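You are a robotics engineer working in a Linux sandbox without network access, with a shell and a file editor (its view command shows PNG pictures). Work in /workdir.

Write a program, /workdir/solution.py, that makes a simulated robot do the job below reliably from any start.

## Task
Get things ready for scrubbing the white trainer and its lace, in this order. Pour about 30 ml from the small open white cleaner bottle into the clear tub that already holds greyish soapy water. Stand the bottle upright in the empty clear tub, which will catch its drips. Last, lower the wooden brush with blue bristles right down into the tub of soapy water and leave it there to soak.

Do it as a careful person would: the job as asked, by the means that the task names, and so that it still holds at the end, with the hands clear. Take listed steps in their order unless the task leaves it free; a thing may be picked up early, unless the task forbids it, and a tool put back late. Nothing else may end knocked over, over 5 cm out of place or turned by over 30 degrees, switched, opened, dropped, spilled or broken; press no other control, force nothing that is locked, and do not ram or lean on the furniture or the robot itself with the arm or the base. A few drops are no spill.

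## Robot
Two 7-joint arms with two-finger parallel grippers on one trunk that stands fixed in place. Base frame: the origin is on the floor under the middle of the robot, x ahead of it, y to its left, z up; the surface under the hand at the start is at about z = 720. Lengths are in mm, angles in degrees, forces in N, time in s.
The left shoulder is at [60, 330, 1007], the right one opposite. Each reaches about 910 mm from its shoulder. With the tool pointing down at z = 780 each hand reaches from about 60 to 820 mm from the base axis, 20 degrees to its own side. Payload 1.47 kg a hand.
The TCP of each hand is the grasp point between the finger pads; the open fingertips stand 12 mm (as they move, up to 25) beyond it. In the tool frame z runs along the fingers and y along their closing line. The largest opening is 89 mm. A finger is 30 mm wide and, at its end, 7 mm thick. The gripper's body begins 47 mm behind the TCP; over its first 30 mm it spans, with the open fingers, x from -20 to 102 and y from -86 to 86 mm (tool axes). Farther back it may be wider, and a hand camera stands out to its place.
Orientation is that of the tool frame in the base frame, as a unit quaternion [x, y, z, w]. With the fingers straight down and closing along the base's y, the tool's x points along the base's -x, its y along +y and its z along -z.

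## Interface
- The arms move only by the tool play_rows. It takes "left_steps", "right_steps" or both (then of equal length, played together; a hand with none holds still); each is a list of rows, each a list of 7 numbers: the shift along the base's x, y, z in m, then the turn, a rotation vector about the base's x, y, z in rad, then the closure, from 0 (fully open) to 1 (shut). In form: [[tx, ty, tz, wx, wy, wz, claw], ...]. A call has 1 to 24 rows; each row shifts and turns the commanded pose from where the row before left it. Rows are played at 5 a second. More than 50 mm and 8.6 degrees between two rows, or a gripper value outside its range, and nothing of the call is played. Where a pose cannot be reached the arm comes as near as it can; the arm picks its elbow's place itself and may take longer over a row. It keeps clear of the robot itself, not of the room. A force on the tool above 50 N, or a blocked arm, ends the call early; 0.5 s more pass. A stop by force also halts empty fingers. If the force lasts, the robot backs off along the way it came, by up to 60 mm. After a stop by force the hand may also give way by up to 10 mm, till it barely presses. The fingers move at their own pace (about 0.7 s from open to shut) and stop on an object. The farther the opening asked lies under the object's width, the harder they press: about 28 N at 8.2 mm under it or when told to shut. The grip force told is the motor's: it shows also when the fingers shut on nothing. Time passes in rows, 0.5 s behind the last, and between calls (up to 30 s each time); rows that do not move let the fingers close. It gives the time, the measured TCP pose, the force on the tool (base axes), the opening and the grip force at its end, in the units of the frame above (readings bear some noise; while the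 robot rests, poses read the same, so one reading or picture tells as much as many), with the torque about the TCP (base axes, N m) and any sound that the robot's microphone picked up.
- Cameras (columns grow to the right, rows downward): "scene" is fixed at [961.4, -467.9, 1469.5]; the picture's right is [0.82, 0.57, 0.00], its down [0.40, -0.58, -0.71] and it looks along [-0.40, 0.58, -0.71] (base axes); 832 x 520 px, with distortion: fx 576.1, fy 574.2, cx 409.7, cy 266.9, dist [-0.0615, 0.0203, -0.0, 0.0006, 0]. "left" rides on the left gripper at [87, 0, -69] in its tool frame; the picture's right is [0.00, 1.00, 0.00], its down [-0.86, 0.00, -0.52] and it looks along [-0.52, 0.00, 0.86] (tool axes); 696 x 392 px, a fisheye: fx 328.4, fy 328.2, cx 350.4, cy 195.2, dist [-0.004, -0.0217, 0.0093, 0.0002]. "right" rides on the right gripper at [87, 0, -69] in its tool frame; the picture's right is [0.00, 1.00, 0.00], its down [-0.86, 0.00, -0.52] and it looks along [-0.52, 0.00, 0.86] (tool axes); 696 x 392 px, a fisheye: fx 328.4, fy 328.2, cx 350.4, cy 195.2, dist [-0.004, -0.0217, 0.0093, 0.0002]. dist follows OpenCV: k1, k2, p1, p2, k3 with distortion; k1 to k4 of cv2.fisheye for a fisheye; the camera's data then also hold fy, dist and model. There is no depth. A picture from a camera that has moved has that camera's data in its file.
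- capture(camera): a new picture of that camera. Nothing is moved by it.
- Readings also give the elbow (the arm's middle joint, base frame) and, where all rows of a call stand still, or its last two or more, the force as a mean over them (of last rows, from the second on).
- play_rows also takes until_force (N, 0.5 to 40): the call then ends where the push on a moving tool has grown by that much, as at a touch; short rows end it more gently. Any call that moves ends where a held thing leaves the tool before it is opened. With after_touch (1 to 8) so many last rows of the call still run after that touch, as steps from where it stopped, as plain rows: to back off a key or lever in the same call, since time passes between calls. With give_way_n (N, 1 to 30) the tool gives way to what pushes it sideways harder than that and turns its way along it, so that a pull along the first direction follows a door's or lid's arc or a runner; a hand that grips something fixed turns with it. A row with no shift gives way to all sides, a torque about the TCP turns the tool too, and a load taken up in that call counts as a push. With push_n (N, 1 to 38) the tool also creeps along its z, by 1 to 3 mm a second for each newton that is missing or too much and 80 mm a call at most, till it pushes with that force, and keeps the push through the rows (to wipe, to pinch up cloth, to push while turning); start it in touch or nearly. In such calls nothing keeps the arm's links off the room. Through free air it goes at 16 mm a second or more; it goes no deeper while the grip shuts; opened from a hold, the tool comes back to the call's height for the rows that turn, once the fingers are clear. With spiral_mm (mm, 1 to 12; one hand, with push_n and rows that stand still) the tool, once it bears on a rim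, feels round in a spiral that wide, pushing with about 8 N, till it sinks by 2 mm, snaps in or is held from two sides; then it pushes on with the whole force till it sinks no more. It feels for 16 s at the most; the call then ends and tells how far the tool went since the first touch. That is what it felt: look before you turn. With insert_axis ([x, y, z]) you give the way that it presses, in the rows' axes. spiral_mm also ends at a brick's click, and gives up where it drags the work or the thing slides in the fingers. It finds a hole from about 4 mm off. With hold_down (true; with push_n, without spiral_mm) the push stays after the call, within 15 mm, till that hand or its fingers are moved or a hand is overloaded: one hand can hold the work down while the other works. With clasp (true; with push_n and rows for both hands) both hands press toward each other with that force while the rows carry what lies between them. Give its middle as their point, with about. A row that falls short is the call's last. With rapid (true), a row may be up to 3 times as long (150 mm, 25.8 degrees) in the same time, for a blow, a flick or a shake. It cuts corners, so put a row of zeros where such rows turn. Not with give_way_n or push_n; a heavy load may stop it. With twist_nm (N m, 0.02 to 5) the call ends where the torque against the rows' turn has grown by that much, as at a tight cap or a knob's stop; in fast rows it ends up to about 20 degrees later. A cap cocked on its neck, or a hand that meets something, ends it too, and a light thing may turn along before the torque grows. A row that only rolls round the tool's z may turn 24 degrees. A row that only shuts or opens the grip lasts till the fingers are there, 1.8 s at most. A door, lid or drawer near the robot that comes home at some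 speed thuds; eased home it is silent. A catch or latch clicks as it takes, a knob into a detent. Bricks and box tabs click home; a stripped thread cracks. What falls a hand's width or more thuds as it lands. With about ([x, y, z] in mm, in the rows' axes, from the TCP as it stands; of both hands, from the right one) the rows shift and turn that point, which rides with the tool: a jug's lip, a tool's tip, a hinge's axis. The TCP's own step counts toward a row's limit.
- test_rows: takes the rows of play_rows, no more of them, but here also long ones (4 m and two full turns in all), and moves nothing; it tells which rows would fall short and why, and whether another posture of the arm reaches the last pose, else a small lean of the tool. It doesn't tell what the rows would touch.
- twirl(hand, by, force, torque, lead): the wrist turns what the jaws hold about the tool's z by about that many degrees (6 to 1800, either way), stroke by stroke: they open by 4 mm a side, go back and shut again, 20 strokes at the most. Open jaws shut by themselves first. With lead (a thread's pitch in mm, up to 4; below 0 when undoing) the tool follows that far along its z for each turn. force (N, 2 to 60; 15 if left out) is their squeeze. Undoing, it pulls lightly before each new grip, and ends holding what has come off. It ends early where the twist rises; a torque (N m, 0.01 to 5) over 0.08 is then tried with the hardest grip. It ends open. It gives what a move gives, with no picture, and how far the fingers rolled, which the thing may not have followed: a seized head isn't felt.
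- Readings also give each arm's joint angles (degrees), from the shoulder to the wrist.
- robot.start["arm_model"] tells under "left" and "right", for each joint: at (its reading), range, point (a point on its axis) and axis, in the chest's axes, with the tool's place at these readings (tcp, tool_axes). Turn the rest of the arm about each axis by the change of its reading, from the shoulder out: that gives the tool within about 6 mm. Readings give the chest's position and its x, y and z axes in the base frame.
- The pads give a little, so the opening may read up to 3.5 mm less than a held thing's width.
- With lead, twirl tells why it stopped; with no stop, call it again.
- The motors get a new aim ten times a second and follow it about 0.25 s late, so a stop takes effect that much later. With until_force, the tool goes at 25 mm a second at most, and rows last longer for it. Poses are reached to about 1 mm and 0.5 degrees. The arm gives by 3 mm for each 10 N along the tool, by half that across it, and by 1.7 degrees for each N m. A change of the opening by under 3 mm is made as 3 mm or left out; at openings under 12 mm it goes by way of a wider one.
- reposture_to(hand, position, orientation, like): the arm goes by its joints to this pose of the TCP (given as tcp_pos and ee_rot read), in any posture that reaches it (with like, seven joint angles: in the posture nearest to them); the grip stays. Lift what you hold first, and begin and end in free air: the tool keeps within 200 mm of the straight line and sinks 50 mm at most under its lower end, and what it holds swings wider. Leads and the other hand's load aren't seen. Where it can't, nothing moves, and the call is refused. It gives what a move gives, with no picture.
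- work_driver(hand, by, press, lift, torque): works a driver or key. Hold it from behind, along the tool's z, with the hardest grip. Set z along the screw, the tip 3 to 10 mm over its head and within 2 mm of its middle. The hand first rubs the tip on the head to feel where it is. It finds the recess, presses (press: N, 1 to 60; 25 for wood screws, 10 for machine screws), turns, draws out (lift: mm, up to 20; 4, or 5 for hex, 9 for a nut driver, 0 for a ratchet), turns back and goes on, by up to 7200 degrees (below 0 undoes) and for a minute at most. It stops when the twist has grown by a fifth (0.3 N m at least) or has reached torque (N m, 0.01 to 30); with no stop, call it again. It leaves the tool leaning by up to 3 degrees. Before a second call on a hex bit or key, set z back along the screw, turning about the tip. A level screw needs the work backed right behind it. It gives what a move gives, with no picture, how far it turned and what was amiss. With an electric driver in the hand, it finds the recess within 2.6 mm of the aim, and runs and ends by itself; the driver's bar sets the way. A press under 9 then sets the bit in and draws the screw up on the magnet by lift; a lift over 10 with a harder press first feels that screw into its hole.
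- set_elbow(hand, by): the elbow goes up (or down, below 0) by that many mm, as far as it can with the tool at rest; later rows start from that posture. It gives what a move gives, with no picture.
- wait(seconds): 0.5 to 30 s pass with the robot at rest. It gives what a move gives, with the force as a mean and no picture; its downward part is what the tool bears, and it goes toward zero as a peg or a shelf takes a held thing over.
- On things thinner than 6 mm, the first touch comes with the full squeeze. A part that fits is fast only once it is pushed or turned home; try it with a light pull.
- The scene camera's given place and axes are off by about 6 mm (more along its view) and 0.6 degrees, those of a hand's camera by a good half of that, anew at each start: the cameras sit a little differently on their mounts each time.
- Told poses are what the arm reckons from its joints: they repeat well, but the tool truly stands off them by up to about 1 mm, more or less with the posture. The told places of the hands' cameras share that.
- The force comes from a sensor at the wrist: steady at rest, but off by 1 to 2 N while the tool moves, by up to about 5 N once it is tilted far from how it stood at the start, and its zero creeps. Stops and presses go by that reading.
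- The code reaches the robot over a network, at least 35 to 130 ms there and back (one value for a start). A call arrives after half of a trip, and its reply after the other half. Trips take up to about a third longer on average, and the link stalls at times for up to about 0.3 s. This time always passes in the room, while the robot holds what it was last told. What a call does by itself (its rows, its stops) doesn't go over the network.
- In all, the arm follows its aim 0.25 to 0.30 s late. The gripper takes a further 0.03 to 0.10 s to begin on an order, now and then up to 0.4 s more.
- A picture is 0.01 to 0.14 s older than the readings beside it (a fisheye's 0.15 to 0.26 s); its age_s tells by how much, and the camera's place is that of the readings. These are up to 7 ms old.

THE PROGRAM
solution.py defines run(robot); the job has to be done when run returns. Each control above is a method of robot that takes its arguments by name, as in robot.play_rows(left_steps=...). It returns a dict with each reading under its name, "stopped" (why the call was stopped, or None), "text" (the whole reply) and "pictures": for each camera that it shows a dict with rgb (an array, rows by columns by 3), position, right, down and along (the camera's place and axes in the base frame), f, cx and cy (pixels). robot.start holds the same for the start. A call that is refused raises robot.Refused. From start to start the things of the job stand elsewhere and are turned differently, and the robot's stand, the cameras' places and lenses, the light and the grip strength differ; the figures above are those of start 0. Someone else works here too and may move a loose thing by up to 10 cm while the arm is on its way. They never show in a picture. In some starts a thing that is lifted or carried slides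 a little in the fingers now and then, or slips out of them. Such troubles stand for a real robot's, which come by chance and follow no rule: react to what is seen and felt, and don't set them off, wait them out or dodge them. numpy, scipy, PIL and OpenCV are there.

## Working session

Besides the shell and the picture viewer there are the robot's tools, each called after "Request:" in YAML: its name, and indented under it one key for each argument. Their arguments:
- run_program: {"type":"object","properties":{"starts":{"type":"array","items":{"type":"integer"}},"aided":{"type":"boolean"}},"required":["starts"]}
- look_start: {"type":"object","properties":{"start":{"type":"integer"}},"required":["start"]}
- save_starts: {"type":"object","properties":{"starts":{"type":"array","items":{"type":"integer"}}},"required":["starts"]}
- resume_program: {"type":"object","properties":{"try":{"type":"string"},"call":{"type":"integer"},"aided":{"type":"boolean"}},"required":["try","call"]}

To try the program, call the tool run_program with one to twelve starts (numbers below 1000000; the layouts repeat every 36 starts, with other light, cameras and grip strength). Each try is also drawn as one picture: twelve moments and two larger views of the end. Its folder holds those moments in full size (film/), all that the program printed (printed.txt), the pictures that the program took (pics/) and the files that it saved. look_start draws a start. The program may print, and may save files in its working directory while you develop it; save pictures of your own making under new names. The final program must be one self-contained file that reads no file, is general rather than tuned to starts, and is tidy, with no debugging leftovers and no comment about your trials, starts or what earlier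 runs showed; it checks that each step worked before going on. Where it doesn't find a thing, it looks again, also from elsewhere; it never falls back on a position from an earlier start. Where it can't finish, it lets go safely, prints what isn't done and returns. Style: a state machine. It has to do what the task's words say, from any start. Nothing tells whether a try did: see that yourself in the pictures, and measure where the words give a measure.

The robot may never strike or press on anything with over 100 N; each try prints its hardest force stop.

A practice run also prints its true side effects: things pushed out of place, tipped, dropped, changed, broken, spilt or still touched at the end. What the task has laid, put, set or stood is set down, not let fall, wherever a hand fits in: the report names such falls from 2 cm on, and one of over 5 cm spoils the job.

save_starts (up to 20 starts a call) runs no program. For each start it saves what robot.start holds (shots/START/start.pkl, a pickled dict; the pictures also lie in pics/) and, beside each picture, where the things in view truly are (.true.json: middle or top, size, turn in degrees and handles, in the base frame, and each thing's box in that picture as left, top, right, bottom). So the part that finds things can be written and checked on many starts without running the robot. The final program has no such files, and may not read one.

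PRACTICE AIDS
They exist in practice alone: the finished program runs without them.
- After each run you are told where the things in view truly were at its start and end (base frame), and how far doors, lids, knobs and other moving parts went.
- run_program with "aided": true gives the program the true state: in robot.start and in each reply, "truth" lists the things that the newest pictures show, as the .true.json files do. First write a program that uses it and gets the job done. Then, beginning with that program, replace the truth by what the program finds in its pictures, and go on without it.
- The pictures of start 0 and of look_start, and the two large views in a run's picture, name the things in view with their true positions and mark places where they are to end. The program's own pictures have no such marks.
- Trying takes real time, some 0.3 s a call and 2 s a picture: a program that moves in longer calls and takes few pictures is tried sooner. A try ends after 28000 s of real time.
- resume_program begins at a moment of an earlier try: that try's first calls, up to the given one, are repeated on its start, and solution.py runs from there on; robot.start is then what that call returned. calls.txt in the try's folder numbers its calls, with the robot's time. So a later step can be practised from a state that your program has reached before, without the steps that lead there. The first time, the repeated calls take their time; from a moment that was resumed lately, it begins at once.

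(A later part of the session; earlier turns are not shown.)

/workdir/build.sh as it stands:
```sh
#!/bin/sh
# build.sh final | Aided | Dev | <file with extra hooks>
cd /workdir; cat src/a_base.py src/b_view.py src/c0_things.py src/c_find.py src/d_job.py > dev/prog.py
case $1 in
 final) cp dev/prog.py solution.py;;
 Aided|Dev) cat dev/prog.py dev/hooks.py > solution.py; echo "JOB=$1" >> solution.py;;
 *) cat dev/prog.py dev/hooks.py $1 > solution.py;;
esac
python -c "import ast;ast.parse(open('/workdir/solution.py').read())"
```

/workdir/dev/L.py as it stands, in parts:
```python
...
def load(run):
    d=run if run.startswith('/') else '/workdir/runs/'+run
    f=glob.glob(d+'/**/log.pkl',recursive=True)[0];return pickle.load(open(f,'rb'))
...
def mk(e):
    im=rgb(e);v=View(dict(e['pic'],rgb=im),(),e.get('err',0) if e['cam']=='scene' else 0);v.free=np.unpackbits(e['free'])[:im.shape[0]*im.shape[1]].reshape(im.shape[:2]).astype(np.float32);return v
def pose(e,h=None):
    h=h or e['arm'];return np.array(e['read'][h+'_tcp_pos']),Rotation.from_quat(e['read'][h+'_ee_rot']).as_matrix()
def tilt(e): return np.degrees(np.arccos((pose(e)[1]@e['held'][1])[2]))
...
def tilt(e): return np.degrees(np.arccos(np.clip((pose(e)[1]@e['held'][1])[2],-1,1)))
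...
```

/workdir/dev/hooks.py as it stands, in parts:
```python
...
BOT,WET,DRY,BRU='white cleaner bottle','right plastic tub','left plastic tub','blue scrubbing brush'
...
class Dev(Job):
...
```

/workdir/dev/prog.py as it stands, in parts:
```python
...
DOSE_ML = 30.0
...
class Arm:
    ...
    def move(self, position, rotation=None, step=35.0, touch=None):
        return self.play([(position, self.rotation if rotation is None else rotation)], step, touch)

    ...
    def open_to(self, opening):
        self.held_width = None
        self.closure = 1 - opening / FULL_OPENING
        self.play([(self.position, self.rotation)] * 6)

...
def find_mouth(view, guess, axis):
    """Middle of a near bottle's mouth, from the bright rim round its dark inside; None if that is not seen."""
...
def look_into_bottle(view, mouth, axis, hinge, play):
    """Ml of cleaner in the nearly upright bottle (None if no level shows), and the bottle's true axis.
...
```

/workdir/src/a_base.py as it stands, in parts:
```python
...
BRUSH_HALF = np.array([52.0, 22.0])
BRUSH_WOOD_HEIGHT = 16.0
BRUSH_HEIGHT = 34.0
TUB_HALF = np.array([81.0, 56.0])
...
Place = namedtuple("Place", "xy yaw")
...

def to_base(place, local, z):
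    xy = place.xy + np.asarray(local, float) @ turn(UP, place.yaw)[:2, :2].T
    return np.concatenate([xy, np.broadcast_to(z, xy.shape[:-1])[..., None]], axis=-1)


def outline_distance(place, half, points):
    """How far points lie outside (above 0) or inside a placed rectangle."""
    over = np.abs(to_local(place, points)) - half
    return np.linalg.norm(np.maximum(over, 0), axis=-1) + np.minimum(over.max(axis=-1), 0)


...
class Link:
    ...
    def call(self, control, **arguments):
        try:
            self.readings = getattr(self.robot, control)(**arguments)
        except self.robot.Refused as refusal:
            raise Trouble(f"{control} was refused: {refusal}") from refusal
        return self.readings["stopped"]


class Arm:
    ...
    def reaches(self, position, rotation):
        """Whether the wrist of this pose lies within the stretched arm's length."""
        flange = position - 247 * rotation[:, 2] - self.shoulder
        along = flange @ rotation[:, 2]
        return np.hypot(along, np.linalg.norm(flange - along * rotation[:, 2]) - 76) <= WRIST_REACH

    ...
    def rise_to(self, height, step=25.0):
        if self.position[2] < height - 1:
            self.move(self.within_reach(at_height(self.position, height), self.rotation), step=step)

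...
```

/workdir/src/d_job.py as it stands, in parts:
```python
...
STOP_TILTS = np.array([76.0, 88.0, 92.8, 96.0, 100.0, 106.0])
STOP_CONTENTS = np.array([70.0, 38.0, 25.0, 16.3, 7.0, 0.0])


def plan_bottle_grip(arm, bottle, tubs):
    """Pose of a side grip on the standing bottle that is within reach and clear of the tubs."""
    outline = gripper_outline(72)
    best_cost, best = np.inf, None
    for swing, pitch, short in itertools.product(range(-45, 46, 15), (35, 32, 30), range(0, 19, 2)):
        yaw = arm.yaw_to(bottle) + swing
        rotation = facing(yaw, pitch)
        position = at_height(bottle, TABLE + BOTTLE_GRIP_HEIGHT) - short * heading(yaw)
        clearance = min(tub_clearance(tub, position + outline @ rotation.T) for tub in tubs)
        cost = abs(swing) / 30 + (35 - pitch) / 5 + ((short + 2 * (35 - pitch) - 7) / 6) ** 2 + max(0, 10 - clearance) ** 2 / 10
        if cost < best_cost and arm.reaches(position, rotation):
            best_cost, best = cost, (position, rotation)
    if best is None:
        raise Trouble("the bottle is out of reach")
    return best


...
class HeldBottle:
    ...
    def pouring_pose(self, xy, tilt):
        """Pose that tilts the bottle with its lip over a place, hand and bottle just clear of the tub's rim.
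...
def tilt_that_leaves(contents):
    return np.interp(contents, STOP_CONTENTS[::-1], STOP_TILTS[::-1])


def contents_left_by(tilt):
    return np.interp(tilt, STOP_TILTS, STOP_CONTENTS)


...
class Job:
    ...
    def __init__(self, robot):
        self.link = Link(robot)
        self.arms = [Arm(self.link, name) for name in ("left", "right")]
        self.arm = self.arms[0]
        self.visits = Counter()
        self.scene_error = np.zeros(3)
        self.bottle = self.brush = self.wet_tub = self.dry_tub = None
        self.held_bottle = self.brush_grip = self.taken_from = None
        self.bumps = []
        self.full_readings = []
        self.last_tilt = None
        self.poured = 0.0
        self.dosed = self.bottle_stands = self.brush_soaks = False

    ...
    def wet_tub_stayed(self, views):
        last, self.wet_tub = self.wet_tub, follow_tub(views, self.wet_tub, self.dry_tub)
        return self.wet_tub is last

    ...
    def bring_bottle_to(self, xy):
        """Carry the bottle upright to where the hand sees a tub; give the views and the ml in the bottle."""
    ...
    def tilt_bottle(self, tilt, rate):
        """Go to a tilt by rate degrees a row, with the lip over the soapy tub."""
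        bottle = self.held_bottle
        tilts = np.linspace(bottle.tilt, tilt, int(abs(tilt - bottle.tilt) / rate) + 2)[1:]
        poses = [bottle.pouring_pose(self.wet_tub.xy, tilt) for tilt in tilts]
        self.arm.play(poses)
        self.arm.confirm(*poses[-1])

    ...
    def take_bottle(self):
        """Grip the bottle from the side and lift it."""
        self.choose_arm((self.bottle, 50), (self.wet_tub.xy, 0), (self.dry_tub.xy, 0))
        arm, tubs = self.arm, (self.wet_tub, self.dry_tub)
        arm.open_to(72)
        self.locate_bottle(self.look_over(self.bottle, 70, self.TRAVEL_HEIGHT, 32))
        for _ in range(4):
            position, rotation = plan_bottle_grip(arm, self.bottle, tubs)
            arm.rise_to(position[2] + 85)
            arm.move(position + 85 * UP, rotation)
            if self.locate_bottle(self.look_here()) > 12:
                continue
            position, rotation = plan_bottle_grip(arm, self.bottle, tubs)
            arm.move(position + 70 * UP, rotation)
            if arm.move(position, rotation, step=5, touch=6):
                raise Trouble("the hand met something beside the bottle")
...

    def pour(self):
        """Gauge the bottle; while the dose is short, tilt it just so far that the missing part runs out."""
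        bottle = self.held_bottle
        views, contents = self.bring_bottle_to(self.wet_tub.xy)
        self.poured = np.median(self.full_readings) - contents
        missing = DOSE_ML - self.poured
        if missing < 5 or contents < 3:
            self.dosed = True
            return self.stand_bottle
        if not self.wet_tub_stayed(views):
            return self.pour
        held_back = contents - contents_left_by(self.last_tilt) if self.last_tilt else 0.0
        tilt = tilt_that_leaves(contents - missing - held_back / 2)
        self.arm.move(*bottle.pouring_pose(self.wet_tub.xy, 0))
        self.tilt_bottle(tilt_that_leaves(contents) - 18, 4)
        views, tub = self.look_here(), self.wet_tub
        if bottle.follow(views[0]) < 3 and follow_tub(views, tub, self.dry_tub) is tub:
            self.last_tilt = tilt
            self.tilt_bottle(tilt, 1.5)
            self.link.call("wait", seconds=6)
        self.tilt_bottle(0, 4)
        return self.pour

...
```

Request:
run_program:
  starts: [62,63,64,65,66,67,69,70]
  aided: true

```text
start 62: the program ran to its end; ended at 330 s after 195 calls; force stops 0; side effects: none; picture: runs/019_start62/film.png
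truly, at the start (base frame, mm): white cleaner bottle middle [856.0, 130.0, 777.0], turned -16.0 degrees; right plastic tub middle [630.0, -40.0, 751.0], turned 0.0 degrees; left plastic tub middle [687.0, -228.0, 751.0], turned 109.0 degrees; blue scrubbing brush middle [775.0, 97.0, 737.0], turned 99.0 degrees; purple toothbrush middle [624.0, 112.0, 728.0], turned 40.0 degrees
truly, at the end (base frame, mm): white cleaner bottle middle [680.0, -224.0, 781.0], turned -42.0 degrees; right plastic tub middle [631.0, -40.0, 751.0], turned -1.0 degrees; left plastic tub middle [687.0, -228.0, 751.0], turned 109.0 degrees; blue scrubbing brush middle [634.0, -42.0, 741.0], turned 89.0 degrees; white shoelace middle [605.0, 380.0, 735.0]; unlaced white trainer middle [730.0, 436.0, 773.0], turned -138.0 degrees; black suede brush middle [680.0, 209.0, 730.0], turned -20.0 degrees; sponge middle [780.0, -380.0, 736.0]
pour: the bottle has slid too far down
Done: about 30 ml poured, the bottle stands in the empty tub, the brush soaks.
[46.7, 45.2, 45.9, 30.5] [(None, 45.9), (None, 45.9), (None, 45.9), (None, 45.6), (96.3, 15.6), (96.3, 15.6)]

start 63: the program ran to its end; ended at 177 s after 105 calls; force stops 0; side effects: none; picture: runs/019_start63/film.png
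truly, at the start (base frame, mm): white cleaner bottle middle [819.0, 44.0, 777.0], turned -128.0 degrees; right plastic tub middle [593.0, -32.0, 751.0], turned 90.0 degrees; left plastic tub middle [656.0, -175.0, 751.0], turned -83.0 degrees; blue scrubbing brush middle [789.0, 149.0, 737.0], turned 76.0 degrees; purple toothbrush middle [574.0, 161.0, 728.0], turned 40.0 degrees; black suede brush middle [630.0, 259.0, 730.0], turned -20.0 degrees; white shoelace middle [555.0, 429.0, 735.0]
truly, at the end (base frame, mm): white cleaner bottle middle [654.0, -171.0, 781.0], turned -147.0 degrees; right plastic tub middle [593.0, -32.0, 751.0], turned 90.0 degrees; left plastic tub middle [656.0, -175.0, 751.0], turned -83.0 degrees; blue scrubbing brush middle [591.0, -32.0, 741.0], turned 0.0 degrees; white shoelace middle [555.0, 429.0, 735.0]; unlaced white trainer middle [680.0, 486.0, 773.0], turned -138.0 degrees; black suede brush middle [630.0, 259.0, 730.0], turned -20.0 degrees; sponge middle [730.0, -330.0, 736.0]; purple toothbrush middle [574.0, 161.0, 728.0], turned 40.0 degrees; red cloth middle [739.0, 354.0, 733.0], its own corners [[571.0, 359.0, 743.0], [752.0, 344.0, 725.0], [831.0, 437.0, 723.0], [788.0, 363.0, 773.0]], 45% lying open
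truly, parts that move: spray bottle trigger turns from 0 (shut) to 20 (open) degrees: -0 at the start, -0 to -0 on the way, -0 at the end
Done: about 30 ml poured, the bottle stands in the empty tub, the brush soaks.
[44.1, 43.5] [(None, 43.8), (97.1, 13.8), (97.1, 13.8)]

start 64: the program ran to its end; ended at 245 s after 142 calls; force stops 0; side effects: none; picture: runs/019_start64/film.png
truly, at the start (base frame, mm): white cleaner bottle middle [723.0, 16.0, 777.0], turned 72.0 degrees; right plastic tub middle [580.0, 10.0, 751.0], turned 0.0 degrees; left plastic tub middle [627.0, -152.0, 751.0], turned 97.0 degrees; blue scrubbing brush middle [823.0, 188.0, 737.0], turned 133.0 degrees; purple toothbrush middle [574.0, 161.0, 728.0], turned 40.0 degrees; black suede brush middle [630.0, 259.0, 730.0], turned -20.0 degrees; white shoelace middle [555.0, 429.0, 735.0]; red cloth middle [739.0, 354.0, 733.0], its own corners [[571.0, 359.0, 743.0], [752.0, 344.0, 725.0], [831.0, 437.0, 723.0], [788.0, 363.0, 773.0]], 45% lying open; unlaced white trainer middle [680.0, 486.0, 773.0], turned -138.0 degrees
truly, at the end (base frame, mm): white cleaner bottle middle [627.0, -155.0, 781.0], turned 55.0 degrees; right plastic tub middle [580.0, 10.0, 751.0], turned 0.0 degrees; left plastic tub middle [627.0, -152.0, 751.0], turned 97.0 degrees; blue scrubbing brush middle [582.0, 9.0, 741.0], turned 89.0 degrees; white shoelace middle [555.0, 429.0, 735.0]; unlaced white trainer middle [680.0, 486.0, 773.0], turned -138.0 degrees; black suede brush middle [630.0, 259.0, 730.0], turned -20.0 degrees; sponge middle [730.0, -330.0, 736.0]; purple toothbrush middle [574.0, 161.0, 728.0], turned 40.0 degrees; red cloth middle [739.0, 354.0,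 733.0], its own corners [[571.0, 359.0, 743.0], [752.0, 344.0, 725.0], [831.0, 437.0, 723.0], [788.0, 363.0, 773.0]], 45% lying open
truly, parts that move: spray bottle trigger turns from 0 (shut) to 20 (open) degrees: -0 at the start, -0 to -0 on the way, -0 at the end
take_brush: the held thing has slipped
Done: about 30 ml poured, the bottle stands in the empty tub, the brush soaks.
[50.7, 49.8] [(None, 50.2), (94.5, 20.4), (94.5, 19.7)]

start 65: the program ran to its end; ended at 175 s after 106 calls; force stops 0; side effects: none; picture: runs/019_start65/film.png
truly, at the start (base frame, mm): white cleaner bottle middle [755.0, -22.0, 777.0], turned 171.0 degrees; right plastic tub middle [605.0, -68.0, 751.0], turned -99.0 degrees; left plastic tub middle [650.0, -210.0, 751.0], turned -90.0 degrees; blue scrubbing brush middle [803.0, 126.0, 737.0], turned 135.0 degrees; purple toothbrush middle [574.0, 112.0, 728.0], turned 40.0 degrees
truly, at the end (base frame, mm): white cleaner bottle middle [650.0, -210.0, 781.0], turned 158.0 degrees; right plastic tub middle [605.0, -66.0, 751.0], turned -99.0 degrees; left plastic tub middle [650.0, -210.0, 751.0], turned -90.0 degrees; blue scrubbing brush middle [608.0, -62.0, 741.0], turned 171.0 degrees; white shoelace middle [555.0, 380.0, 735.0]; unlaced white trainer middle [680.0, 436.0, 773.0], turned -138.0 degrees; sponge middle [730.0, -380.0, 736.0]; black suede brush middle [630.0, 209.0, 730.0], turned -20.0 degrees; red cloth middle [739.0, 304.0, 733.0], its own corners [[571.0, 309.0, 743.0], [752.0, 294.0, 725.0], [830.0, 387.0, 723.0], [788.0, 313.0, 773.0]], 45% lying open; purple toothbrush middle [574.0, 112.0, 728.0], turned 40.0 degrees
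truly, parts that move: spray bottle trigger turns from 0 (shut) to 20 (open) degrees: -0 at the start, -0 to -0 on the way, -0 at the end
Done: about 30 ml poured, the bottle stands in the empty tub, the brush soaks.
[45.9, 45.8] [(None, 45.8), (96.2, 15.8), (96.2, 15.8)]

start 66: the program ran to its end; ended at 180 s after 106 calls; force stops 0; side effects: none; picture: runs/019_start66/film.png
truly, at the start (base frame, mm): white cleaner bottle middle [750.0, -2.0, 777.0], turned -56.0 degrees; right plastic tub middle [570.0, 35.0, 751.0], turned -69.0 degrees; left plastic tub middle [606.0, -140.0, 751.0], turned 89.0 degrees; blue scrubbing brush middle [776.0, 190.0, 737.0], turned -124.0 degrees; purple toothbrush middle [574.0, 211.0, 728.0], turned 40.0 degrees; black suede brush middle [630.0, 309.0, 730.0], turned -20.0 degrees
truly, at the end (base frame, mm): white cleaner bottle middle [603.0, -139.0, 781.0], turned -64.0 degrees; right plastic tub middle [570.0, 35.0, 751.0], turned -69.0 degrees; left plastic tub middle [606.0, -140.0, 751.0], turned 89.0 degrees; blue scrubbing brush middle [571.0, 35.0, 741.0], turned -158.0 degrees; white shoelace middle [555.0, 479.0, 735.0]; black suede brush middle [630.0, 309.0, 730.0], turned -20.0 degrees; purple toothbrush middle [574.0, 211.0, 728.0], turned 40.0 degrees; unlaced white trainer middle [680.0, 536.0, 773.0], turned -138.0 degrees; red cloth middle [739.0, 404.0, 733.0], its own corners [[571.0, 409.0, 743.0], [752.0, 394.0, 725.0], [831.0, 487.0, 723.0], [788.0, 413.0, 773.0]], 45% lying open; sponge middle [730.0, -280.0, 736.0]
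truly, parts that move: spray bottle trigger turns from 0 (shut) to 20 (open) degrees: -0 at the start, -0 to -0 on the way, -0 at the end
Done: about 30 ml poured, the bottle stands in the empty tub, the brush soaks.
[44.7, 43.7] [(None, 44.2), (96.9, 14.2), (96.9, 14.2)]

start 67: the program ran to its end; ended at 180 s after 105 calls; force stops 0; side effects: none; picture: runs/019_start67/film.png
truly, at the start (base frame, mm): white cleaner bottle middle [764.0, -158.0, 777.0], turned 12.0 degrees; right plastic tub middle [580.0, 10.0, 751.0], turned 0.0 degrees; left plastic tub middle [602.0, -171.0, 751.0], turned 3.0 degrees; blue scrubbing brush middle [800.0, 190.0, 737.0], turned 41.0 degrees; purple toothbrush middle [574.0, 161.0, 728.0], turned 40.0 degrees
truly, at the end (base frame, mm): white cleaner bottle middle [598.0, -177.0, 781.0], turned 14.0 degrees; right plastic tub middle [580.0, 10.0, 751.0], turned 0.0 degrees; left plastic tub middle [602.0, -171.0, 751.0], turned 3.0 degrees; blue scrubbing brush middle [579.0, 3.0, 741.0], turned -91.0 degrees; white shoelace middle [555.0, 429.0, 735.0]; unlaced white trainer middle [680.0, 486.0, 773.0], turned -138.0 degrees; black suede brush middle [630.0, 259.0, 730.0], turned -20.0 degrees; sponge middle [730.0, -330.0, 736.0]; purple toothbrush middle [574.0, 161.0, 728.0], turned 40.0 degrees; red cloth middle [739.0, 354.0, 733.0], its own corners [[571.0, 359.0, 743.0], [752.0, 344.0, 725.0], [831.0, 437.0, 723.0], [788.0, 363.0, 773.0]], 45% lying open
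truly, parts that move: spray bottle trigger turns from 0 (shut) to 20 (open) degrees: -0 at the start, -0 to -0 on the way, -0 at the end
Done: about 30 ml poured, the bottle stands in the empty tub, the brush soaks.
[49.4, 48.0] [(None, 48.7), (95.1, 18.7), (95.1, 18.7)]

start 69: the program ran to its end; ended at 199 s after 118 calls; force stops 0; side effects: none; picture: runs/019_start69/film.png
truly, at the start (base frame, mm): white cleaner bottle middle [878.0, 72.0, 777.0], turned 165.0 degrees; right plastic tub middle [630.0, 10.0, 751.0], turned 0.0 degrees; left plastic tub middle [723.0, -178.0, 751.0], turned -76.0 degrees; blue scrubbing brush middle [770.0, 137.0, 737.0], turned -150.0 degrees
truly, at the end (base frame, mm): white cleaner bottle middle [724.0, -178.0, 781.0], turned 142.0 degrees; right plastic tub middle [630.0, 10.0, 751.0], turned 0.0 degrees; left plastic tub middle [723.0, -178.0, 751.0], turned -76.0 degrees; blue scrubbing brush middle [631.0, 11.0, 741.0], turned 89.0 degrees; white shoelace middle [605.0, 429.0, 735.0]; unlaced white trainer middle [730.0, 486.0, 773.0], turned -138.0 degrees; black suede brush middle [680.0, 259.0, 730.0], turned -20.0 degrees; purple toothbrush middle [624.0, 161.0, 728.0], turned 40.0 degrees; sponge middle [780.0, -330.0, 736.0]; red cloth middle [789.0, 354.0, 733.0], its own corners [[621.0, 359.0, 743.0], [802.0, 344.0, 725.0], [881.0, 437.0, 723.0], [838.0, 363.0, 773.0]], 45% lying open
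truly, parts that move: spray bottle trigger turns from 0 (shut) to 20 (open) degrees: -0 at the start, -0 to -0 on the way, -0 at the end
Done: about 30 ml poured, the bottle stands in the empty tub, the brush soaks.
[56.4, 55.3] [(None, 55.9), (None, 55.9), (92.5, 25.9), (92.5, 25.9)]

start 70: the program ran to its end; ended at 198 s after 122 calls; force stops 0; side effects: none; picture: runs/019_start70/film.png
truly, at the start (base frame, mm): white cleaner bottle middle [866.0, 97.0, 777.0], turned 154.0 degrees; right plastic tub middle [599.0, 3.0, 751.0], turned -112.0 degrees; left plastic tub middle [650.0, -160.0, 751.0], turned -90.0 degrees; blue scrubbing brush middle [747.0, 137.0, 737.0], turned 82.0 degrees; purple toothbrush middle [574.0, 161.0, 728.0], turned 40.0 degrees
truly, at the end (base frame, mm): white cleaner bottle middle [650.0, -160.0, 781.0], turned 130.0 degrees; right plastic tub middle [599.0, 3.0, 751.0], turned -112.0 degrees; left plastic tub middle [650.0, -160.0, 751.0], turned -90.0 degrees; blue scrubbing brush middle [601.0, 1.0, 741.0], turned 158.0 degrees; white shoelace middle [555.0, 429.0, 735.0]; unlaced white trainer middle [680.0, 486.0, 773.0], turned -138.0 degrees; black suede brush middle [630.0, 259.0, 730.0], turned -20.0 degrees; sponge middle [730.0, -330.0, 736.0]; purple toothbrush middle [574.0, 161.0, 728.0], turned 40.0 degrees; red cloth middle [739.0, 354.0, 733.0], its own corners [[571.0, 359.0, 743.0], [752.0, 344.0, 725.0], [831.0, 437.0, 723.0], [788.0, 363.0, 773.0]], 45% lying open
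truly, parts that move: spray bottle trigger turns from 0 (shut) to 20 (open) degrees: -0 at the start, -0 to -0 on the way, -0 at the end
Done: about 30 ml poured, the bottle stands in the empty tub, the brush soaks.
[45.0, 44.7] [(None, 44.8), (96.6, 14.8), (96.6, 14.8)]
```

```bash
cd /workdir/dev && cat t_up2.py; python - <<'E'
from L import *
for r in ('019_start62','019_start69','019_start67','019_start64'):
    log,moves,doses=load(r);print(r)
    for i,e in enumerate(log):
        if e['held'] is not None and e['cam']!='scene':
            v=mk(e);p,R=pose(e);m=find_mouth(v,p+R@e['held'][0],R@e['held'][1])
            s=''
            if m is not None and tilt(e)<20:
                try:
                    c,ax=look_into_bottle(v,m,R@e['held'][1],R[:,1],4);s='%s off %.1f'%(c and round(c,1),np.linalg.norm(np.cross(v.origin-m,ax)))
                except Trouble as t: s=str(t)
            print('  ',i,e['stack'][-4:-1],'tilt %.0f/%s'%(tilt(e),e['truth'][BOT].get('tilt')),m is not None and np.round(R.T@(m-p),1),s)
E
```

```text
from L import *
ims=[]
for spec in sys.argv[1:]:
    r,k=spec.split(':')
    log,mv,d=load(r);P=[e for e in log if e['held'] and e['cam']!='scene' and tilt(e)<15]
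    for e in [P[int(i)] for i in k.split(',')]:
        v=mk(e);p,R=pose(e);a=R@e['held'][1];m=find_mouth(v,p+R@e['held'][0],a)
        if m is None: continue
        V,a2=look_into_bottle(v,m,a,R[:,1],3);V=V or 0
        u=v.project(m);K=3.;c=cv2.resize(cv2.getRectSubPix(v.rgb,(111,111),tuple(u)),None,fx=K,fy=K,interpolation=cv2.INTER_CUBIC)
        c=np.clip(c*1.6,0,255).astype(np.uint8)
        for W,col in((V/4,(255,255,0)),(V,(255,0,0))):
            for q in v.project(ring(m-(112-W/1.11)*a2,a2,18.8,24)): cv2.circle(c,tuple(((q-u+55.5)*K).astype(int).tolist()),1,col,-1)
        o=v.origin-m;off=np.linalg.norm(o-(o@a2)*a2);pv=np.degrees(np.arccos(min(1,a@a2)))
        ims.append(label(c,f'{r[-4:]} V{V:.1f} off{off:.0f} h{o@a2:.0f} pv{pv:.1f} t{e["truth"].get(BOT,{}).get("tilt")}'))
grid(ims,6,'a')
019_start62
   13 ['run', 'run', 'take_bottle'] tilt 0/0 [ 33.3  -1.8 -16.5] 46.4 off 11.5
   14 ['run', 'run', 'take_bottle'] tilt 1/0 [ 33.2  -1.3 -16.4] 46.8 off 11.6
   15 ['bring_bottle_to', 'look_over', 'look_here'] tilt 1/1 [ 33.1  -1.6 -16.3] 45.2 off 11.5
   17 ['run', 'pour', 'look_here'] tilt 68/67 [ 26.6  -1.5 -17.5] 
   19 ['bring_bottle_to', 'look_over', 'look_here'] tilt 1/6 [ 18.4  -2.4 -19.4] None off 4.8
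   21 ['bring_bottle_to', 'look_over', 'look_here'] tilt 0/2 [ 18.8  -2.  -19.3] None off 7.8
   23 ['run', 'pour', 'look_here'] tilt 67/67 [ 12.8  -1.2 -19.7] 
   38 ['run', 'run', 'take_bottle'] tilt 0/0 [ 32.9  -1.8 -15.8] 45.9 off 11.8
   39 ['run', 'run', 'take_bottle'] tilt 0/2 [ 30.5  -1.8 -17. ] None off 7.1
   40 ['bring_bottle_to', 'look_over', 'look_here'] tilt 0/1 [ 30.6  -1.9 -17.6] None off 7.1
   42 ['run', 'pour', 'look_here'] tilt 67/68 [ 29.8  -1.7 -13.4] 
   44 ['bring_bottle_to', 'look_over', 'look_here'] tilt 0/5 [ 29.8  -2.1 -13.2] 30.5 off 11.4
   46 ['run', 'pour', 'look_here'] tilt 67/68 [ 29.8  -1.4 -13.3] 
   48 ['bring_bottle_to', 'look_over', 'look_here'] tilt 0/3 [ 29.7  -2.  -12.9] None off 13.7
   50 ['bring_bottle_to', 'look_over', 'look_here'] tilt 0/2 [ 30.2  -2.3 -13.2] None off 13.6
   52 ['run', 'stand_bottle', 'look_here'] tilt 0/2 [ 29.8  -2.1 -13.2] None off 13.4
019_start69
   13 ['run', 'run', 'take_bottle'] tilt 0/0 [ 39.6  -0.8 -21. ] 56.4 off 12.9
   14 ['run', 'run', 'take_bottle'] tilt 0/0 [ 39.4  -1.  -20.8] 56.3 off 13.0
   15 ['bring_bottle_to', 'look_over', 'look_here'] tilt 0/1 [ 39.3  -1.  -20.6] 55.3 off 12.9
   17 ['run', 'pour', 'look_here'] tilt 63/63 [ 36.1   0.1 -21.3] 
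   19 ['bring_bottle_to', 'look_over', 'look_here'] tilt 0/2 [ 35.   -0.3 -21.1] None off 6.6
   21 ['bring_bottle_to', 'look_over', 'look_here'] tilt 0/1 [ 34.8  -0.8 -20.6] None off 6.5
   23 ['run', 'pour', 'look_here'] tilt 63/63 [ 33.   -0.1 -21.9] 
   25 ['bring_bottle_to', 'look_over', 'look_here'] tilt 0/1 [ 31.7  -0.7 -21.4] None off 1.7
   27 ['bring_bottle_to', 'look_over', 'look_here'] tilt 0/2 [ 31.1  -0.5 -16.4] None off 7.8
   29 ['run', 'stand_bottle', 'look_here'] tilt 0/1 [ 31.6  -0.5 -16.5] None off 7.8
019_start67
   13 ['run', 'run', 'take_bottle'] tilt 0/0 [ 37.6   2.2 -19.1] 49.2 off 11.8
   14 ['run', 'run', 'take_bottle'] tilt 0/0 [ 37.9   1.9 -19. ] 50.3 off 11.9
   15 ['bring_bottle_to', 'look_over', 'look_here'] tilt 0/1 [ 37.9   2.4 -19.5] 47.9 off 11.9
   17 ['run', 'pour', 'look_here'] tilt 66/65 [ 36.5   1.2 -19.8] 
   19 ['bring_bottle_to', 'look_over', 'look_here'] tilt 0/1 [ 37.6   2.1 -19.1] None off 10.5
   21 ['bring_bottle_to', 'look_over', 'look_here'] tilt 1/1 [ 37.7   1.8 -19.2] None off 10.3
   23 ['run', 'stand_bottle', 'look_here'] tilt 0/2 [ 37.7   1.9 -19.2] None off 10.3
019_start64
   13 ['run', 'run', 'take_bottle'] tilt 0/0 [ 35.8  -1.8 -15.4] 50.7 off 13.6
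   14 ['run', 'run', 'take_bottle'] tilt 0/0 [ 36.2  -1.5 -15.8] 51.1 off 13.6
   15 ['bring_bottle_to', 'look_over', 'look_here'] tilt 0/1 [ 35.1  -1.4 -16.9] 49.8 off 11.4
   17 ['run', 'pour', 'look_here'] tilt 65/65 [ 34.4  -1.2 -16.9] 
   19 ['bring_bottle_to', 'look_over', 'look_here'] tilt 0/0 [ 35.   -1.4 -16.9] 20.0 off 11.8
   21 ['bring_bottle_to', 'look_over', 'look_here'] tilt 0/0 [ 34.8  -2.  -17.3] 19.4 off 11.8
   23 ['run', 'stand_bottle', 'look_here'] tilt 0/0 [ 34.8  -1.8 -17. ] 21.2 off 11.8
```

```bash
cd /workdir/dev && python - <<'E'
from L import *
rows=[]
for d in sorted(glob.glob('/workdir/runs/01[5-9]*')):
    try: log,moves,doses=load(d)
    except Exception: continue
    prev=None
    for i,e in enumerate(log):
        if e['cam']=='scene': continue
        if e['held'] is not None and prev is None and 'take_bottle' in e['stack']:
            v=mk(e);p,R=pose(e);m=find_mouth(v,p+R@e['held'][0],R@e['held'][1])
            if m is None: rows.append((d[-7:],None));continue
            c,ax=look_into_bottle(v,m,R@e['held'][1],R[:,1],2)
            rows.append((d[-2:],round(float(np.linalg.norm(np.cross(v.origin-m,ax))),1),c and round(float(c))))
        prev=e['held']
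print(sorted(rows,key=lambda r:r[1] or 0))
E
```

```text
[('42', 7.1, None), ('46', 8.0, None), ('41', 9.7, 44), ('37', 10.0, 53), ('65', 10.6, 46), ('43', 10.7, 50), ('45', 10.9, 47), ('59', 11.0, 54), ('62', 11.6, 47), ('40', 11.7, 48), ('62', 11.8, 46), ('67', 11.8, 49), ('62', 12.0, 24), ('43', 12.3, 51), ('56', 12.3, 56), ('62', 12.3, 47), ('43', 12.4, 51), ('62', 12.6, 23), ('44', 12.7, 56), ('49', 12.7, 46), ('53', 12.7, 52), ('69', 12.9, 56), ('61', 13.0, 56), ('50', 13.4, 47), ('47', 13.6, 47), ('61', 13.6, 56), ('64', 13.6, 51), ('53', 13.8, 53), ('70', 13.8, 45), ('55', 14.1, 49), ('66', 14.1, 45), ('47', 14.4, 46), ('58', 14.4, 57), ('52', 14.7, 44), ('63', 14.7, 44), ('38', 14.9, 59), ('57', 15.5, 49), ('54', 16.5, 49), ('60', 16.6, 55), ('51', 18.6, 49), ('51', 19.4, 49), ('48', 19.6, 61)]
```

```bash
cd /workdir && python - <<'E'
p='/workdir/src/d_job.py';s=open(p).read()
s=s.replace('''def plan_bottle_grip(arm, bottle, tubs):
    """Pose of a side grip on the standing bottle that is within reach and clear of the tubs."""''','''def plan_bottle_grip(arm, bottle, tubs, setback):
    """Pose of a side grip on the standing bottle that is within reach and clear of the tubs.

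    The hand stays about setback mm short of the bottle's axis, so that its camera looks into the mouth aslant.
    """''')
s=s.replace('''        cost = abs(swing) / 30 + (35 - pitch) / 5 + ((short + 2 * (35 - pitch) - 7) / 6) ** 2 + max(0, 10 - clearance) ** 2 / 10
''','''        cost = (abs(swing) / 30 + (35 - pitch) / 5 + ((short + 2 * (35 - pitch) - setback) / 6) ** 2
                + max(0, 10 - clearance) ** 2 / 10)
''')
s=s.replace("plan_bottle_grip(arm, self.bottle, tubs)","plan_bottle_grip(arm, self.bottle, tubs, setback)")
s=s.replace('''        arm, tubs = self.arm, (self.wet_tub, self.dry_tub)
        arm.open_to(72)
''','''        arm, tubs = self.arm, (self.wet_tub, self.dry_tub)
        setback = 7 if self.visits[self.take_bottle] % 2 else 11
        arm.open_to(72)
''')
old=s[s.index('    def pour(self):'):s.index('        self.arm.move(*bottle.pouring_pose(self.wet_tub.xy, 0))')]
new='''    def pour(self):
        """Gauge the bottle; while the dose is short, tilt it just so far that the missing part runs out.

        A top-up goes beyond the dose's own tilt by a bounded step, so that one wrong reading cannot empty the bottle.
        """
        bottle = self.held_bottle
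        views, contents = self.bring_bottle_to(self.wet_tub.xy)
        full = np.median(self.full_readings)
        self.poured = full - contents
        held_back = contents - contents_left_by(self.last_tilt) if self.last_tilt else 0.0
        tilt = tilt_that_leaves(full - DOSE_ML - min(held_back / 2, 7))
        if self.poured > DOSE_ML - 5 or contents < 3:
            self.dosed = True
            return self.stand_bottle
        if not self.wet_tub_stayed(views):
            return self.pour
'''
s=s.replace(old,new)
open(p,'w').write(s)
E
grep -n "def pour" -A32 src/d_job.py
```

```text
121:    def pouring_pose(self, xy, tilt):
122-        """Pose that tilts the bottle with its lip over a place, hand and bottle just clear of the tub's rim.
123-
124-        It tips nearly sideways, so that a pivot between the fingers hardly changes its tilt.
125-        """
126-        rotation = turn(heading(90 - self.arm.side * 80), tilt) @ facing(0, self.pitch)
127-        rotation = turn(UP, self.arm.yaw_to(xy) - bearing(rotation[:, 2])) @ rotation
128-        axis = rotation @ self.axis
129-        lip = rotation @ self.mouth - MOUTH_RADIUS * (UP - axis[2] * axis)
130-        lowest = (np.vstack([self.outline(), gripper_outline(40)]) @ rotation[2]).min()
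131-        wrist = -247 * rotation[2, 2] - 76
132-        return at_height(xy - lip[:2], max(TUB_RIM + 12 - lowest, TABLE + 75 - wrist)), rotation
133-
134-
135-def tilt_that_leaves(contents):
136-    return np.interp(contents, STOP_CONTENTS[::-1], STOP_TILTS[::-1])
137-
138-
139-def contents_left_by(tilt):
140-    return np.interp(tilt, STOP_TILTS, STOP_CONTENTS)
141-
142-
143-# ---------------------------------------------------------------- the job
144-
145-class Job:
146-    """The state machine. Each state is a method that returns the next state, or None at the end."""
147-
148-    TRAVEL_HEIGHT = TABLE + 240
149-    CARRY_HEIGHT = TABLE + 205
150-    MOST_VISITS = 8
151-
152-    def __init__(self, robot):
153-        self.link = Link(robot)
--
365:    def pour(self):
366-        """Gauge the bottle; while the dose is short, tilt it just so far that the missing part runs out.
367-
368-        A top-up goes beyond the dose's own tilt by a bounded step, so that one wrong reading cannot empty the bottle.
369-        """
370-        bottle = self.held_bottle
371-        views, contents = self.bring_bottle_to(self.wet_tub.xy)
372-        full = np.median(self.full_readings)
373-        self.poured = full - contents
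374-        held_back = contents - contents_left_by(self.last_tilt) if self.last_tilt else 0.0
375-        tilt = tilt_that_leaves(full - DOSE_ML - min(held_back / 2, 7))
376-        if self.poured > DOSE_ML - 5 or contents < 3:
377-            self.dosed = True
378-            return self.stand_bottle
379-        if not self.wet_tub_stayed(views):
380-            return self.pour
381-        self.arm.move(*bottle.pouring_pose(self.wet_tub.xy, 0))
382-        self.tilt_bottle(tilt_that_leaves(contents) - 18, 4)
383-        views, tub = self.look_here(), self.wet_tub
384-        if bottle.follow(views[0]) < 3 and follow_tub(views, tub, self.dry_tub) is tub:
385-            self.last_tilt = tilt
386-            self.tilt_bottle(tilt, 1.5)
387-            self.link.call("wait", seconds=6)
388-        self.tilt_bottle(0, 4)
389-        return self.pour
390-
391-    def stand_bottle(self):
392-        """Set the bottle down in the middle of the empty tub and let go."""
393-        arm, bottle = self.arm, self.held_bottle
394-        views, _ = self.bring_bottle_to(self.dry_tub.xy)
395-        if not self.dry_tub_stayed(views):
396-            return self.stand_bottle
397-        hover = bottle.standing_pose(self.dry_tub.xy, TUB_RIM + 25)
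```

```bash
cd /workdir && python - <<'E'
p='/workdir/src/d_job.py';s=open(p).read()
s=s.replace('''        if self.poured > DOSE_ML - 5 or contents < 3:
''','''        if self.poured > DOSE_ML - 5 or contents < 3 or tilt < self.last_tilt + 0.5:
''')
s=s.replace('''            self.last_tilt = tilt
            self.tilt_bottle(tilt, 1.5)
            self.link.call("wait", seconds=6)
''','''            self.tilt_bottle(tilt, 1.5)
            self.link.call("wait", seconds=6)
            self.last_tilt = tilt
''')
s=s.replace('''        self.last_tilt = None
        self.poured = 0.0
''','''        self.last_tilt = self.poured = 0.0
''')
s=s.replace("MOST_VISITS = 8","MOST_VISITS = 12")
open(p,'w').write(s)
p='/workdir/src/a_base.py';s=open(p).read()
s=s.replace("BRUSH_WOOD_HEIGHT = 16.0\n","")
open(p,'w').write(s)
E
./build.sh final; python - <<'E'
import re,ast
s=open('/workdir/solution.py').read()
t=ast.parse(s)
names=set()
for n in ast.walk(t):
    if isinstance(n,(ast.FunctionDef,ast.ClassDef)): names.add(n.name)
    if isinstance(n,ast.Assign):
        for x in n.targets:
            for y in ast.walk(x):
                if isinstance(y,ast.Name): names.add(y.id)
                if isinstance(y,ast.Attribute): names.add(y.attr)
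print([n for n in names if len(re.findall(r'\b'+n+r'\b',s))<2])
for i,l in enumerate(s.split('\n')):
    if len(l)>120: print(i+1,len(l),l.strip()[:150])
E
python -m pyflakes solution.py 2>&1 | head; cat dev/x2.py
```

```text
['to_base']
191 125 return next((position + count * inward for count in range(100) if self.reaches(position + count * inward, rotation)),
python3.13: No module named pyflakes
class X(Aided):
    def find_tub(s,views,tub,wet): return Place(np.array([430.,-s.arm.side*130.]),0) if wet else Aided.find_tub(s,views,tub,wet)
    def shot(s,t):
        s.link.call('wait',seconds=t);v=s.view(s.arm.name)
        try: c=round(s.held_bottle.gauge(v),1)
        except Trouble: c=None
        s.doses.append(c)
    def pour(s):
        s.arm.rise_to(930);s.wet_tub=s.find_tub(0,0,1)
        Aided.pour(s)
        s.shot(.5);s.shot(4)
        b=s.held_bottle
        for t in (20,40,60,75,80,85):
            s.tilt_bottle(t,4);s.link.call('wait',seconds=1.5);s.view(s.arm.name)
        s.tilt_bottle(0,4);s.shot(3)
        s.steps_done=3
        return None
JOB=X
```

```bash
cd /workdir && python - <<'E'
p='/workdir/src/a_base.py';s=open(p).read()
a=s.index('def to_base');b=s.index('def outline_distance')
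open('/workdir/dev/L.py','a').write('\n'+s[a:b])
s=s[:a]+s[b:]
s=s.replace('''        return next((position + count * inward for count in range(100) if self.reaches(position + count * inward, rotation)),
                    position)
''','''        candidates = (position + count * inward for count in range(100))
        return next((nearer for nearer in candidates if self.reaches(nearer, rotation)), position)
''')
open(p,'w').write(s)
E
cat > dev/x2.py <<'E'
follow_tub=lambda views,tub,other: tub
class X(Dev):
    def pour(s):
        s.arm.rise_to(925);s.wet_tub=Place(np.array([440.,-s.arm.side*130.]),0)
        n=Dev.pour(s)
        return None if n==s.stand_bottle else n
JOB=X
E
./build.sh dev/x2.py
```

```text
(no output)
```

Request:
run_program:
  starts: [62,69,63,48,38,60,67,52]
  aided: true

```text
start 62: the program ran to its end; ended at 170 s after 97 calls; force stops 0; side effects: spilled 30 ml or g; cleaner bottle is still touched; something was spilt; picture: runs/020_start62/film.png
truly, at the start (base frame, mm): white cleaner bottle middle [856.0, 130.0, 777.0], turned -16.0 degrees; right plastic tub middle [630.0, -40.0, 751.0], turned 0.0 degrees; left plastic tub middle [687.0, -228.0, 751.0], turned 109.0 degrees; blue scrubbing brush middle [775.0, 97.0, 737.0], turned 99.0 degrees; purple toothbrush middle [624.0, 112.0, 728.0], turned 40.0 degrees
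truly, at the end (base frame, mm): white cleaner bottle middle [353.0, -25.0, 908.0], turned -51.0 degrees; right plastic tub middle [630.0, -40.0, 751.0], turned 0.0 degrees; left plastic tub middle [687.0, -228.0, 751.0], turned 109.0 degrees; blue scrubbing brush middle [775.0, 97.0, 737.0], turned 99.0 degrees; purple toothbrush middle [624.0, 112.0, 728.0], turned 40.0 degrees; sponge middle [780.0, -380.0, 736.0]
take_bottle: the held thing has slipped
[46.4, 46.5, 44.8] [(0.0, 46.4), (96.0, 16.4)]

start 69: the program ran to its end; ended at 136 s after 84 calls; force stops 0; side effects: spilled 28 ml or g; cleaner bottle is still touched; something was spilt; picture: runs/020_start69/film.png
truly, at the start (base frame, mm): white cleaner bottle middle [878.0, 72.0, 777.0], turned 165.0 degrees; right plastic tub middle [630.0, 10.0, 751.0], turned 0.0 degrees; left plastic tub middle [723.0, -178.0, 751.0], turned -76.0 degrees; blue scrubbing brush middle [770.0, 137.0, 737.0], turned -150.0 degrees
truly, at the end (base frame, mm): white cleaner bottle middle [351.0, -22.0, 897.0], turned 129.0 degrees; right plastic tub middle [630.0, 10.0, 751.0], turned 0.0 degrees; left plastic tub middle [723.0, -178.0, 751.0], turned -76.0 degrees; blue scrubbing brush middle [770.0, 137.0, 737.0], turned -150.0 degrees; purple toothbrush middle [624.0, 161.0, 728.0], turned 40.0 degrees; sponge middle [780.0, -330.0, 736.0]
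[56.2, 56.1] [(0.0, 56.2), (0.0, 56.2), (0.0, 56.2), (92.4, 26.4)]

start 63: the program ran to its end; ended at 100 s after 55 calls; force stops 0; side effects: spilled 30 ml or g; cleaner bottle is still touched; something was spilt; picture: runs/020_start63/film.png
truly, at the start (base frame, mm): white cleaner bottle middle [819.0, 44.0, 777.0], turned -128.0 degrees; right plastic tub middle [593.0, -32.0, 751.0], turned 90.0 degrees; left plastic tub middle [656.0, -175.0, 751.0], turned -83.0 degrees; blue scrubbing brush middle [789.0, 149.0, 737.0], turned 76.0 degrees; purple toothbrush middle [574.0, 161.0, 728.0], turned 40.0 degrees; black suede brush middle [630.0, 259.0, 730.0], turned -20.0 degrees; white shoelace middle [555.0, 429.0, 735.0]
truly, at the end (base frame, mm): white cleaner bottle middle [355.0, -28.0, 910.0], turned -158.0 degrees; right plastic tub middle [593.0, -32.0, 751.0], turned 90.0 degrees; left plastic tub middle [656.0, -175.0, 751.0], turned -83.0 degrees; blue scrubbing brush middle [789.0, 149.0, 737.0], turned 76.0 degrees; purple toothbrush middle [574.0, 161.0, 728.0], turned 40.0 degrees; sponge middle [730.0, -330.0, 736.0]
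truly, parts that move: spray bottle trigger turns from 0 (shut) to 20 (open) degrees: -0 at the start, -0 to -0 on the way, -0 at the end
[43.7, 43.3] [(0.0, 43.5), (97.2, 13.5)]

start 48: the program ran to its end; ended at 99 s after 54 calls; force stops 0; side effects: spilled 26 ml or g; cleaner bottle is still touched; something was spilt; picture: runs/020_start48/film.png
truly, at the start (base frame, mm): white cleaner bottle middle [904.0, 66.0, 777.0], turned -5.0 degrees; right plastic tub middle [613.0, -12.0, 751.0], turned -76.0 degrees; left plastic tub middle [659.0, -190.0, 751.0], turned -104.0 degrees; blue scrubbing brush middle [808.0, 166.0, 737.0], turned 113.0 degrees; purple toothbrush middle [574.0, 161.0, 728.0], turned 40.0 degrees; black suede brush middle [630.0, 259.0, 730.0], turned -20.0 degrees; white shoelace middle [555.0, 429.0, 735.0]
truly, at the end (base frame, mm): white cleaner bottle middle [359.0, -32.0, 911.0], turned -39.0 degrees; right plastic tub middle [613.0, -12.0, 751.0], turned -76.0 degrees; left plastic tub middle [659.0, -190.0, 751.0], turned -104.0 degrees; blue scrubbing brush middle [808.0, 166.0, 737.0], turned 113.0 degrees; purple toothbrush middle [574.0, 161.0, 728.0], turned 40.0 degrees; sponge middle [730.0, -330.0, 736.0]
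truly, parts that move: spray bottle trigger turns from 0 (shut) to 20 (open) degrees: -0 at the start, -0 to -0 on the way, -0 at the end
[63.1, 61.7] [(0.0, 62.4), (90.1, 33.9)]

start 38: the program ran to its end; ended at 95 s after 54 calls; force stops 0; side effects: spilled 28 ml or g; cleaner bottle is still touched; something was spilt; picture: runs/020_start38/film.png
truly, at the start (base frame, mm): white cleaner bottle middle [889.0, 25.0, 777.0], turned 115.0 degrees; right plastic tub middle [580.0, 10.0, 751.0], turned 0.0 degrees; left plastic tub middle [629.0, -173.0, 751.0], turned -81.0 degrees; blue scrubbing brush middle [762.0, 166.0, 737.0], turned 107.0 degrees; purple toothbrush middle [574.0, 161.0, 728.0], turned 40.0 degrees; black suede brush middle [630.0, 259.0, 730.0], turned -20.0 degrees; white shoelace middle [555.0, 429.0, 735.0]; sponge middle [730.0, -330.0, 736.0]
truly, at the end (base frame, mm): white cleaner bottle middle [358.0, -30.0, 910.0], turned 87.0 degrees; right plastic tub middle [580.0, 10.0, 751.0], turned 0.0 degrees; left plastic tub middle [629.0, -173.0, 751.0], turned -81.0 degrees; blue scrubbing brush middle [762.0, 166.0, 737.0], turned 107.0 degrees; purple toothbrush middle [574.0, 161.0, 728.0], turned 40.0 degrees; sponge middle [730.0, -330.0, 736.0]
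truly, parts that move: spray bottle trigger turns from 0 (shut) to 20 (open) degrees: -0 at the start, -0 to -0 on the way, -0 at the end
[59.1, 58.3] [(0.0, 58.7), (91.4, 29.5)]

start 60: the program ran to its end; ended at 96 s after 54 calls; force stops 0; side effects: spilled 32 ml or g; cleaner bottle is still touched; something was spilt; picture: runs/020_start60/film.png
truly, at the start (base frame, mm): white cleaner bottle middle [820.0, -9.0, 777.0], turned 110.0 degrees; right plastic tub middle [580.0, 60.0, 751.0], turned 0.0 degrees; left plastic tub middle [650.0, -110.0, 751.0], turned -90.0 degrees; blue scrubbing brush middle [761.0, 128.0, 737.0], turned 120.0 degrees; purple toothbrush middle [574.0, 211.0, 728.0], turned 40.0 degrees; black suede brush middle [630.0, 309.0, 730.0], turned -20.0 degrees; sponge middle [730.0, -280.0, 736.0]
truly, at the end (base frame, mm): white cleaner bottle middle [359.0, 33.0, 910.0], turned 138.0 degrees; right plastic tub middle [580.0, 60.0, 751.0], turned 0.0 degrees; left plastic tub middle [650.0, -110.0, 751.0], turned -90.0 degrees; blue scrubbing brush middle [761.0, 128.0, 737.0], turned 120.0 degrees; white shoelace middle [555.0, 479.0, 735.0]; purple toothbrush middle [574.0, 211.0, 728.0], turned 40.0 degrees; black suede brush middle [630.0, 309.0, 730.0], turned -20.0 degrees; unlaced white trainer middle [680.0, 536.0, 773.0], turned -138.0 degrees; red cloth middle [739.0, 404.0, 733.0], its own corners [[571.0, 409.0, 743.0], [752.0, 394.0, 725.0], [831.0, 487.0, 723.0], [788.0, 413.0, 773.0]], 45% lying open
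truly, parts that move: spray bottle trigger turns from 0 (shut) to 20 (open) degrees: -0 at the start, -0 to -0 on the way, -0 at the end
[55.5, 53.7] [(0.0, 54.6), (92.9, 23.1)]

start 67: the program ran to its end; ended at 95 s after 54 calls; force stops 0; side effects: spilled 31 ml or g; cleaner bottle is still touched; something was spilt; picture: runs/020_start67/film.png
truly, at the start (base frame, mm): white cleaner bottle middle [764.0, -158.0, 777.0], turned 12.0 degrees; right plastic tub middle [580.0, 10.0, 751.0], turned 0.0 degrees; left plastic tub middle [602.0, -171.0, 751.0], turned 3.0 degrees; blue scrubbing brush middle [800.0, 190.0, 737.0], turned 41.0 degrees; purple toothbrush middle [574.0, 161.0, 728.0], turned 40.0 degrees
truly, at the end (base frame, mm): white cleaner bottle middle [354.0, 25.0, 910.0], turned 49.0 degrees; right plastic tub middle [580.0, 10.0, 751.0], turned 0.0 degrees; left plastic tub middle [602.0, -171.0, 751.0], turned 3.0 degrees; blue scrubbing brush middle [800.0, 190.0, 737.0], turned 41.0 degrees; white shoelace middle [555.0, 429.0, 735.0]; purple toothbrush middle [574.0, 161.0, 728.0], turned 40.0 degrees; unlaced white trainer middle [680.0, 486.0, 773.0], turned -138.0 degrees; black suede brush middle [630.0, 259.0, 730.0], turned -20.0 degrees; red cloth middle [739.0, 354.0, 733.0], its own corners [[571.0, 359.0, 743.0], [752.0, 344.0, 725.0], [831.0, 437.0, 723.0], [788.0, 363.0, 773.0]], 45% lying open
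truly, parts that move: spray bottle trigger turns from 0 (shut) to 20 (open) degrees: -0 at the start, -0 to -0 on the way, -0 at the end
[49.3, 47.9] [(0.0, 48.6), (95.2, 19.2)]

start 52: the program ran to its end; ended at 96 s after 55 calls; force stops 0; side effects: spilled 32 ml or g; cleaner bottle is still touched; something was spilt; picture: runs/020_start52/film.png
truly, at the start (base frame, mm): white cleaner bottle middle [759.0, -49.0, 777.0], turned 45.0 degrees; right plastic tub middle [594.0, 15.0, 751.0], turned 95.0 degrees; left plastic tub middle [700.0, -160.0, 751.0], turned -90.0 degrees; blue scrubbing brush middle [866.0, 137.0, 737.0], turned 106.0 degrees
truly, at the end (base frame, mm): white cleaner bottle middle [357.0, 29.0, 911.0], turned 105.0 degrees; right plastic tub middle [594.0, 15.0, 751.0], turned 95.0 degrees; left plastic tub middle [700.0, -160.0, 751.0], turned -90.0 degrees; blue scrubbing brush middle [866.0, 137.0, 737.0], turned 106.0 degrees; white shoelace middle [605.0, 429.0, 735.0]; purple toothbrush middle [624.0, 161.0, 728.0], turned 40.0 degrees; unlaced white trainer middle [730.0, 486.0, 773.0], turned -138.0 degrees; black suede brush middle [680.0, 259.0, 730.0], turned -20.0 degrees; red cloth middle [789.0, 354.0, 733.0], its own corners [[621.0, 359.0, 743.0], [802.0, 344.0, 725.0], [881.0, 437.0, 723.0], [838.0, 363.0, 773.0]], 45% lying open
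[45.3, 43.6] [(0.0, 44.5), (96.8, 14.5)]
```

```bash
cd /workdir && sed -i 's/STOP_CONTENTS = np.array(\[70.0, 38.0,/STOP_CONTENTS = np.array([70.0, 41.5,/' src/d_job.py && grep -n "^STOP_" src/d_job.py && ./build.sh final && tail -3 solution.py
```

```text
8:STOP_TILTS = np.array([76.0, 88.0, 92.8, 96.0, 100.0, 106.0])
9:STOP_CONTENTS = np.array([70.0, 41.5, 25.0, 16.3, 7.0, 0.0])

def run(robot):
    Job(robot).run()
```

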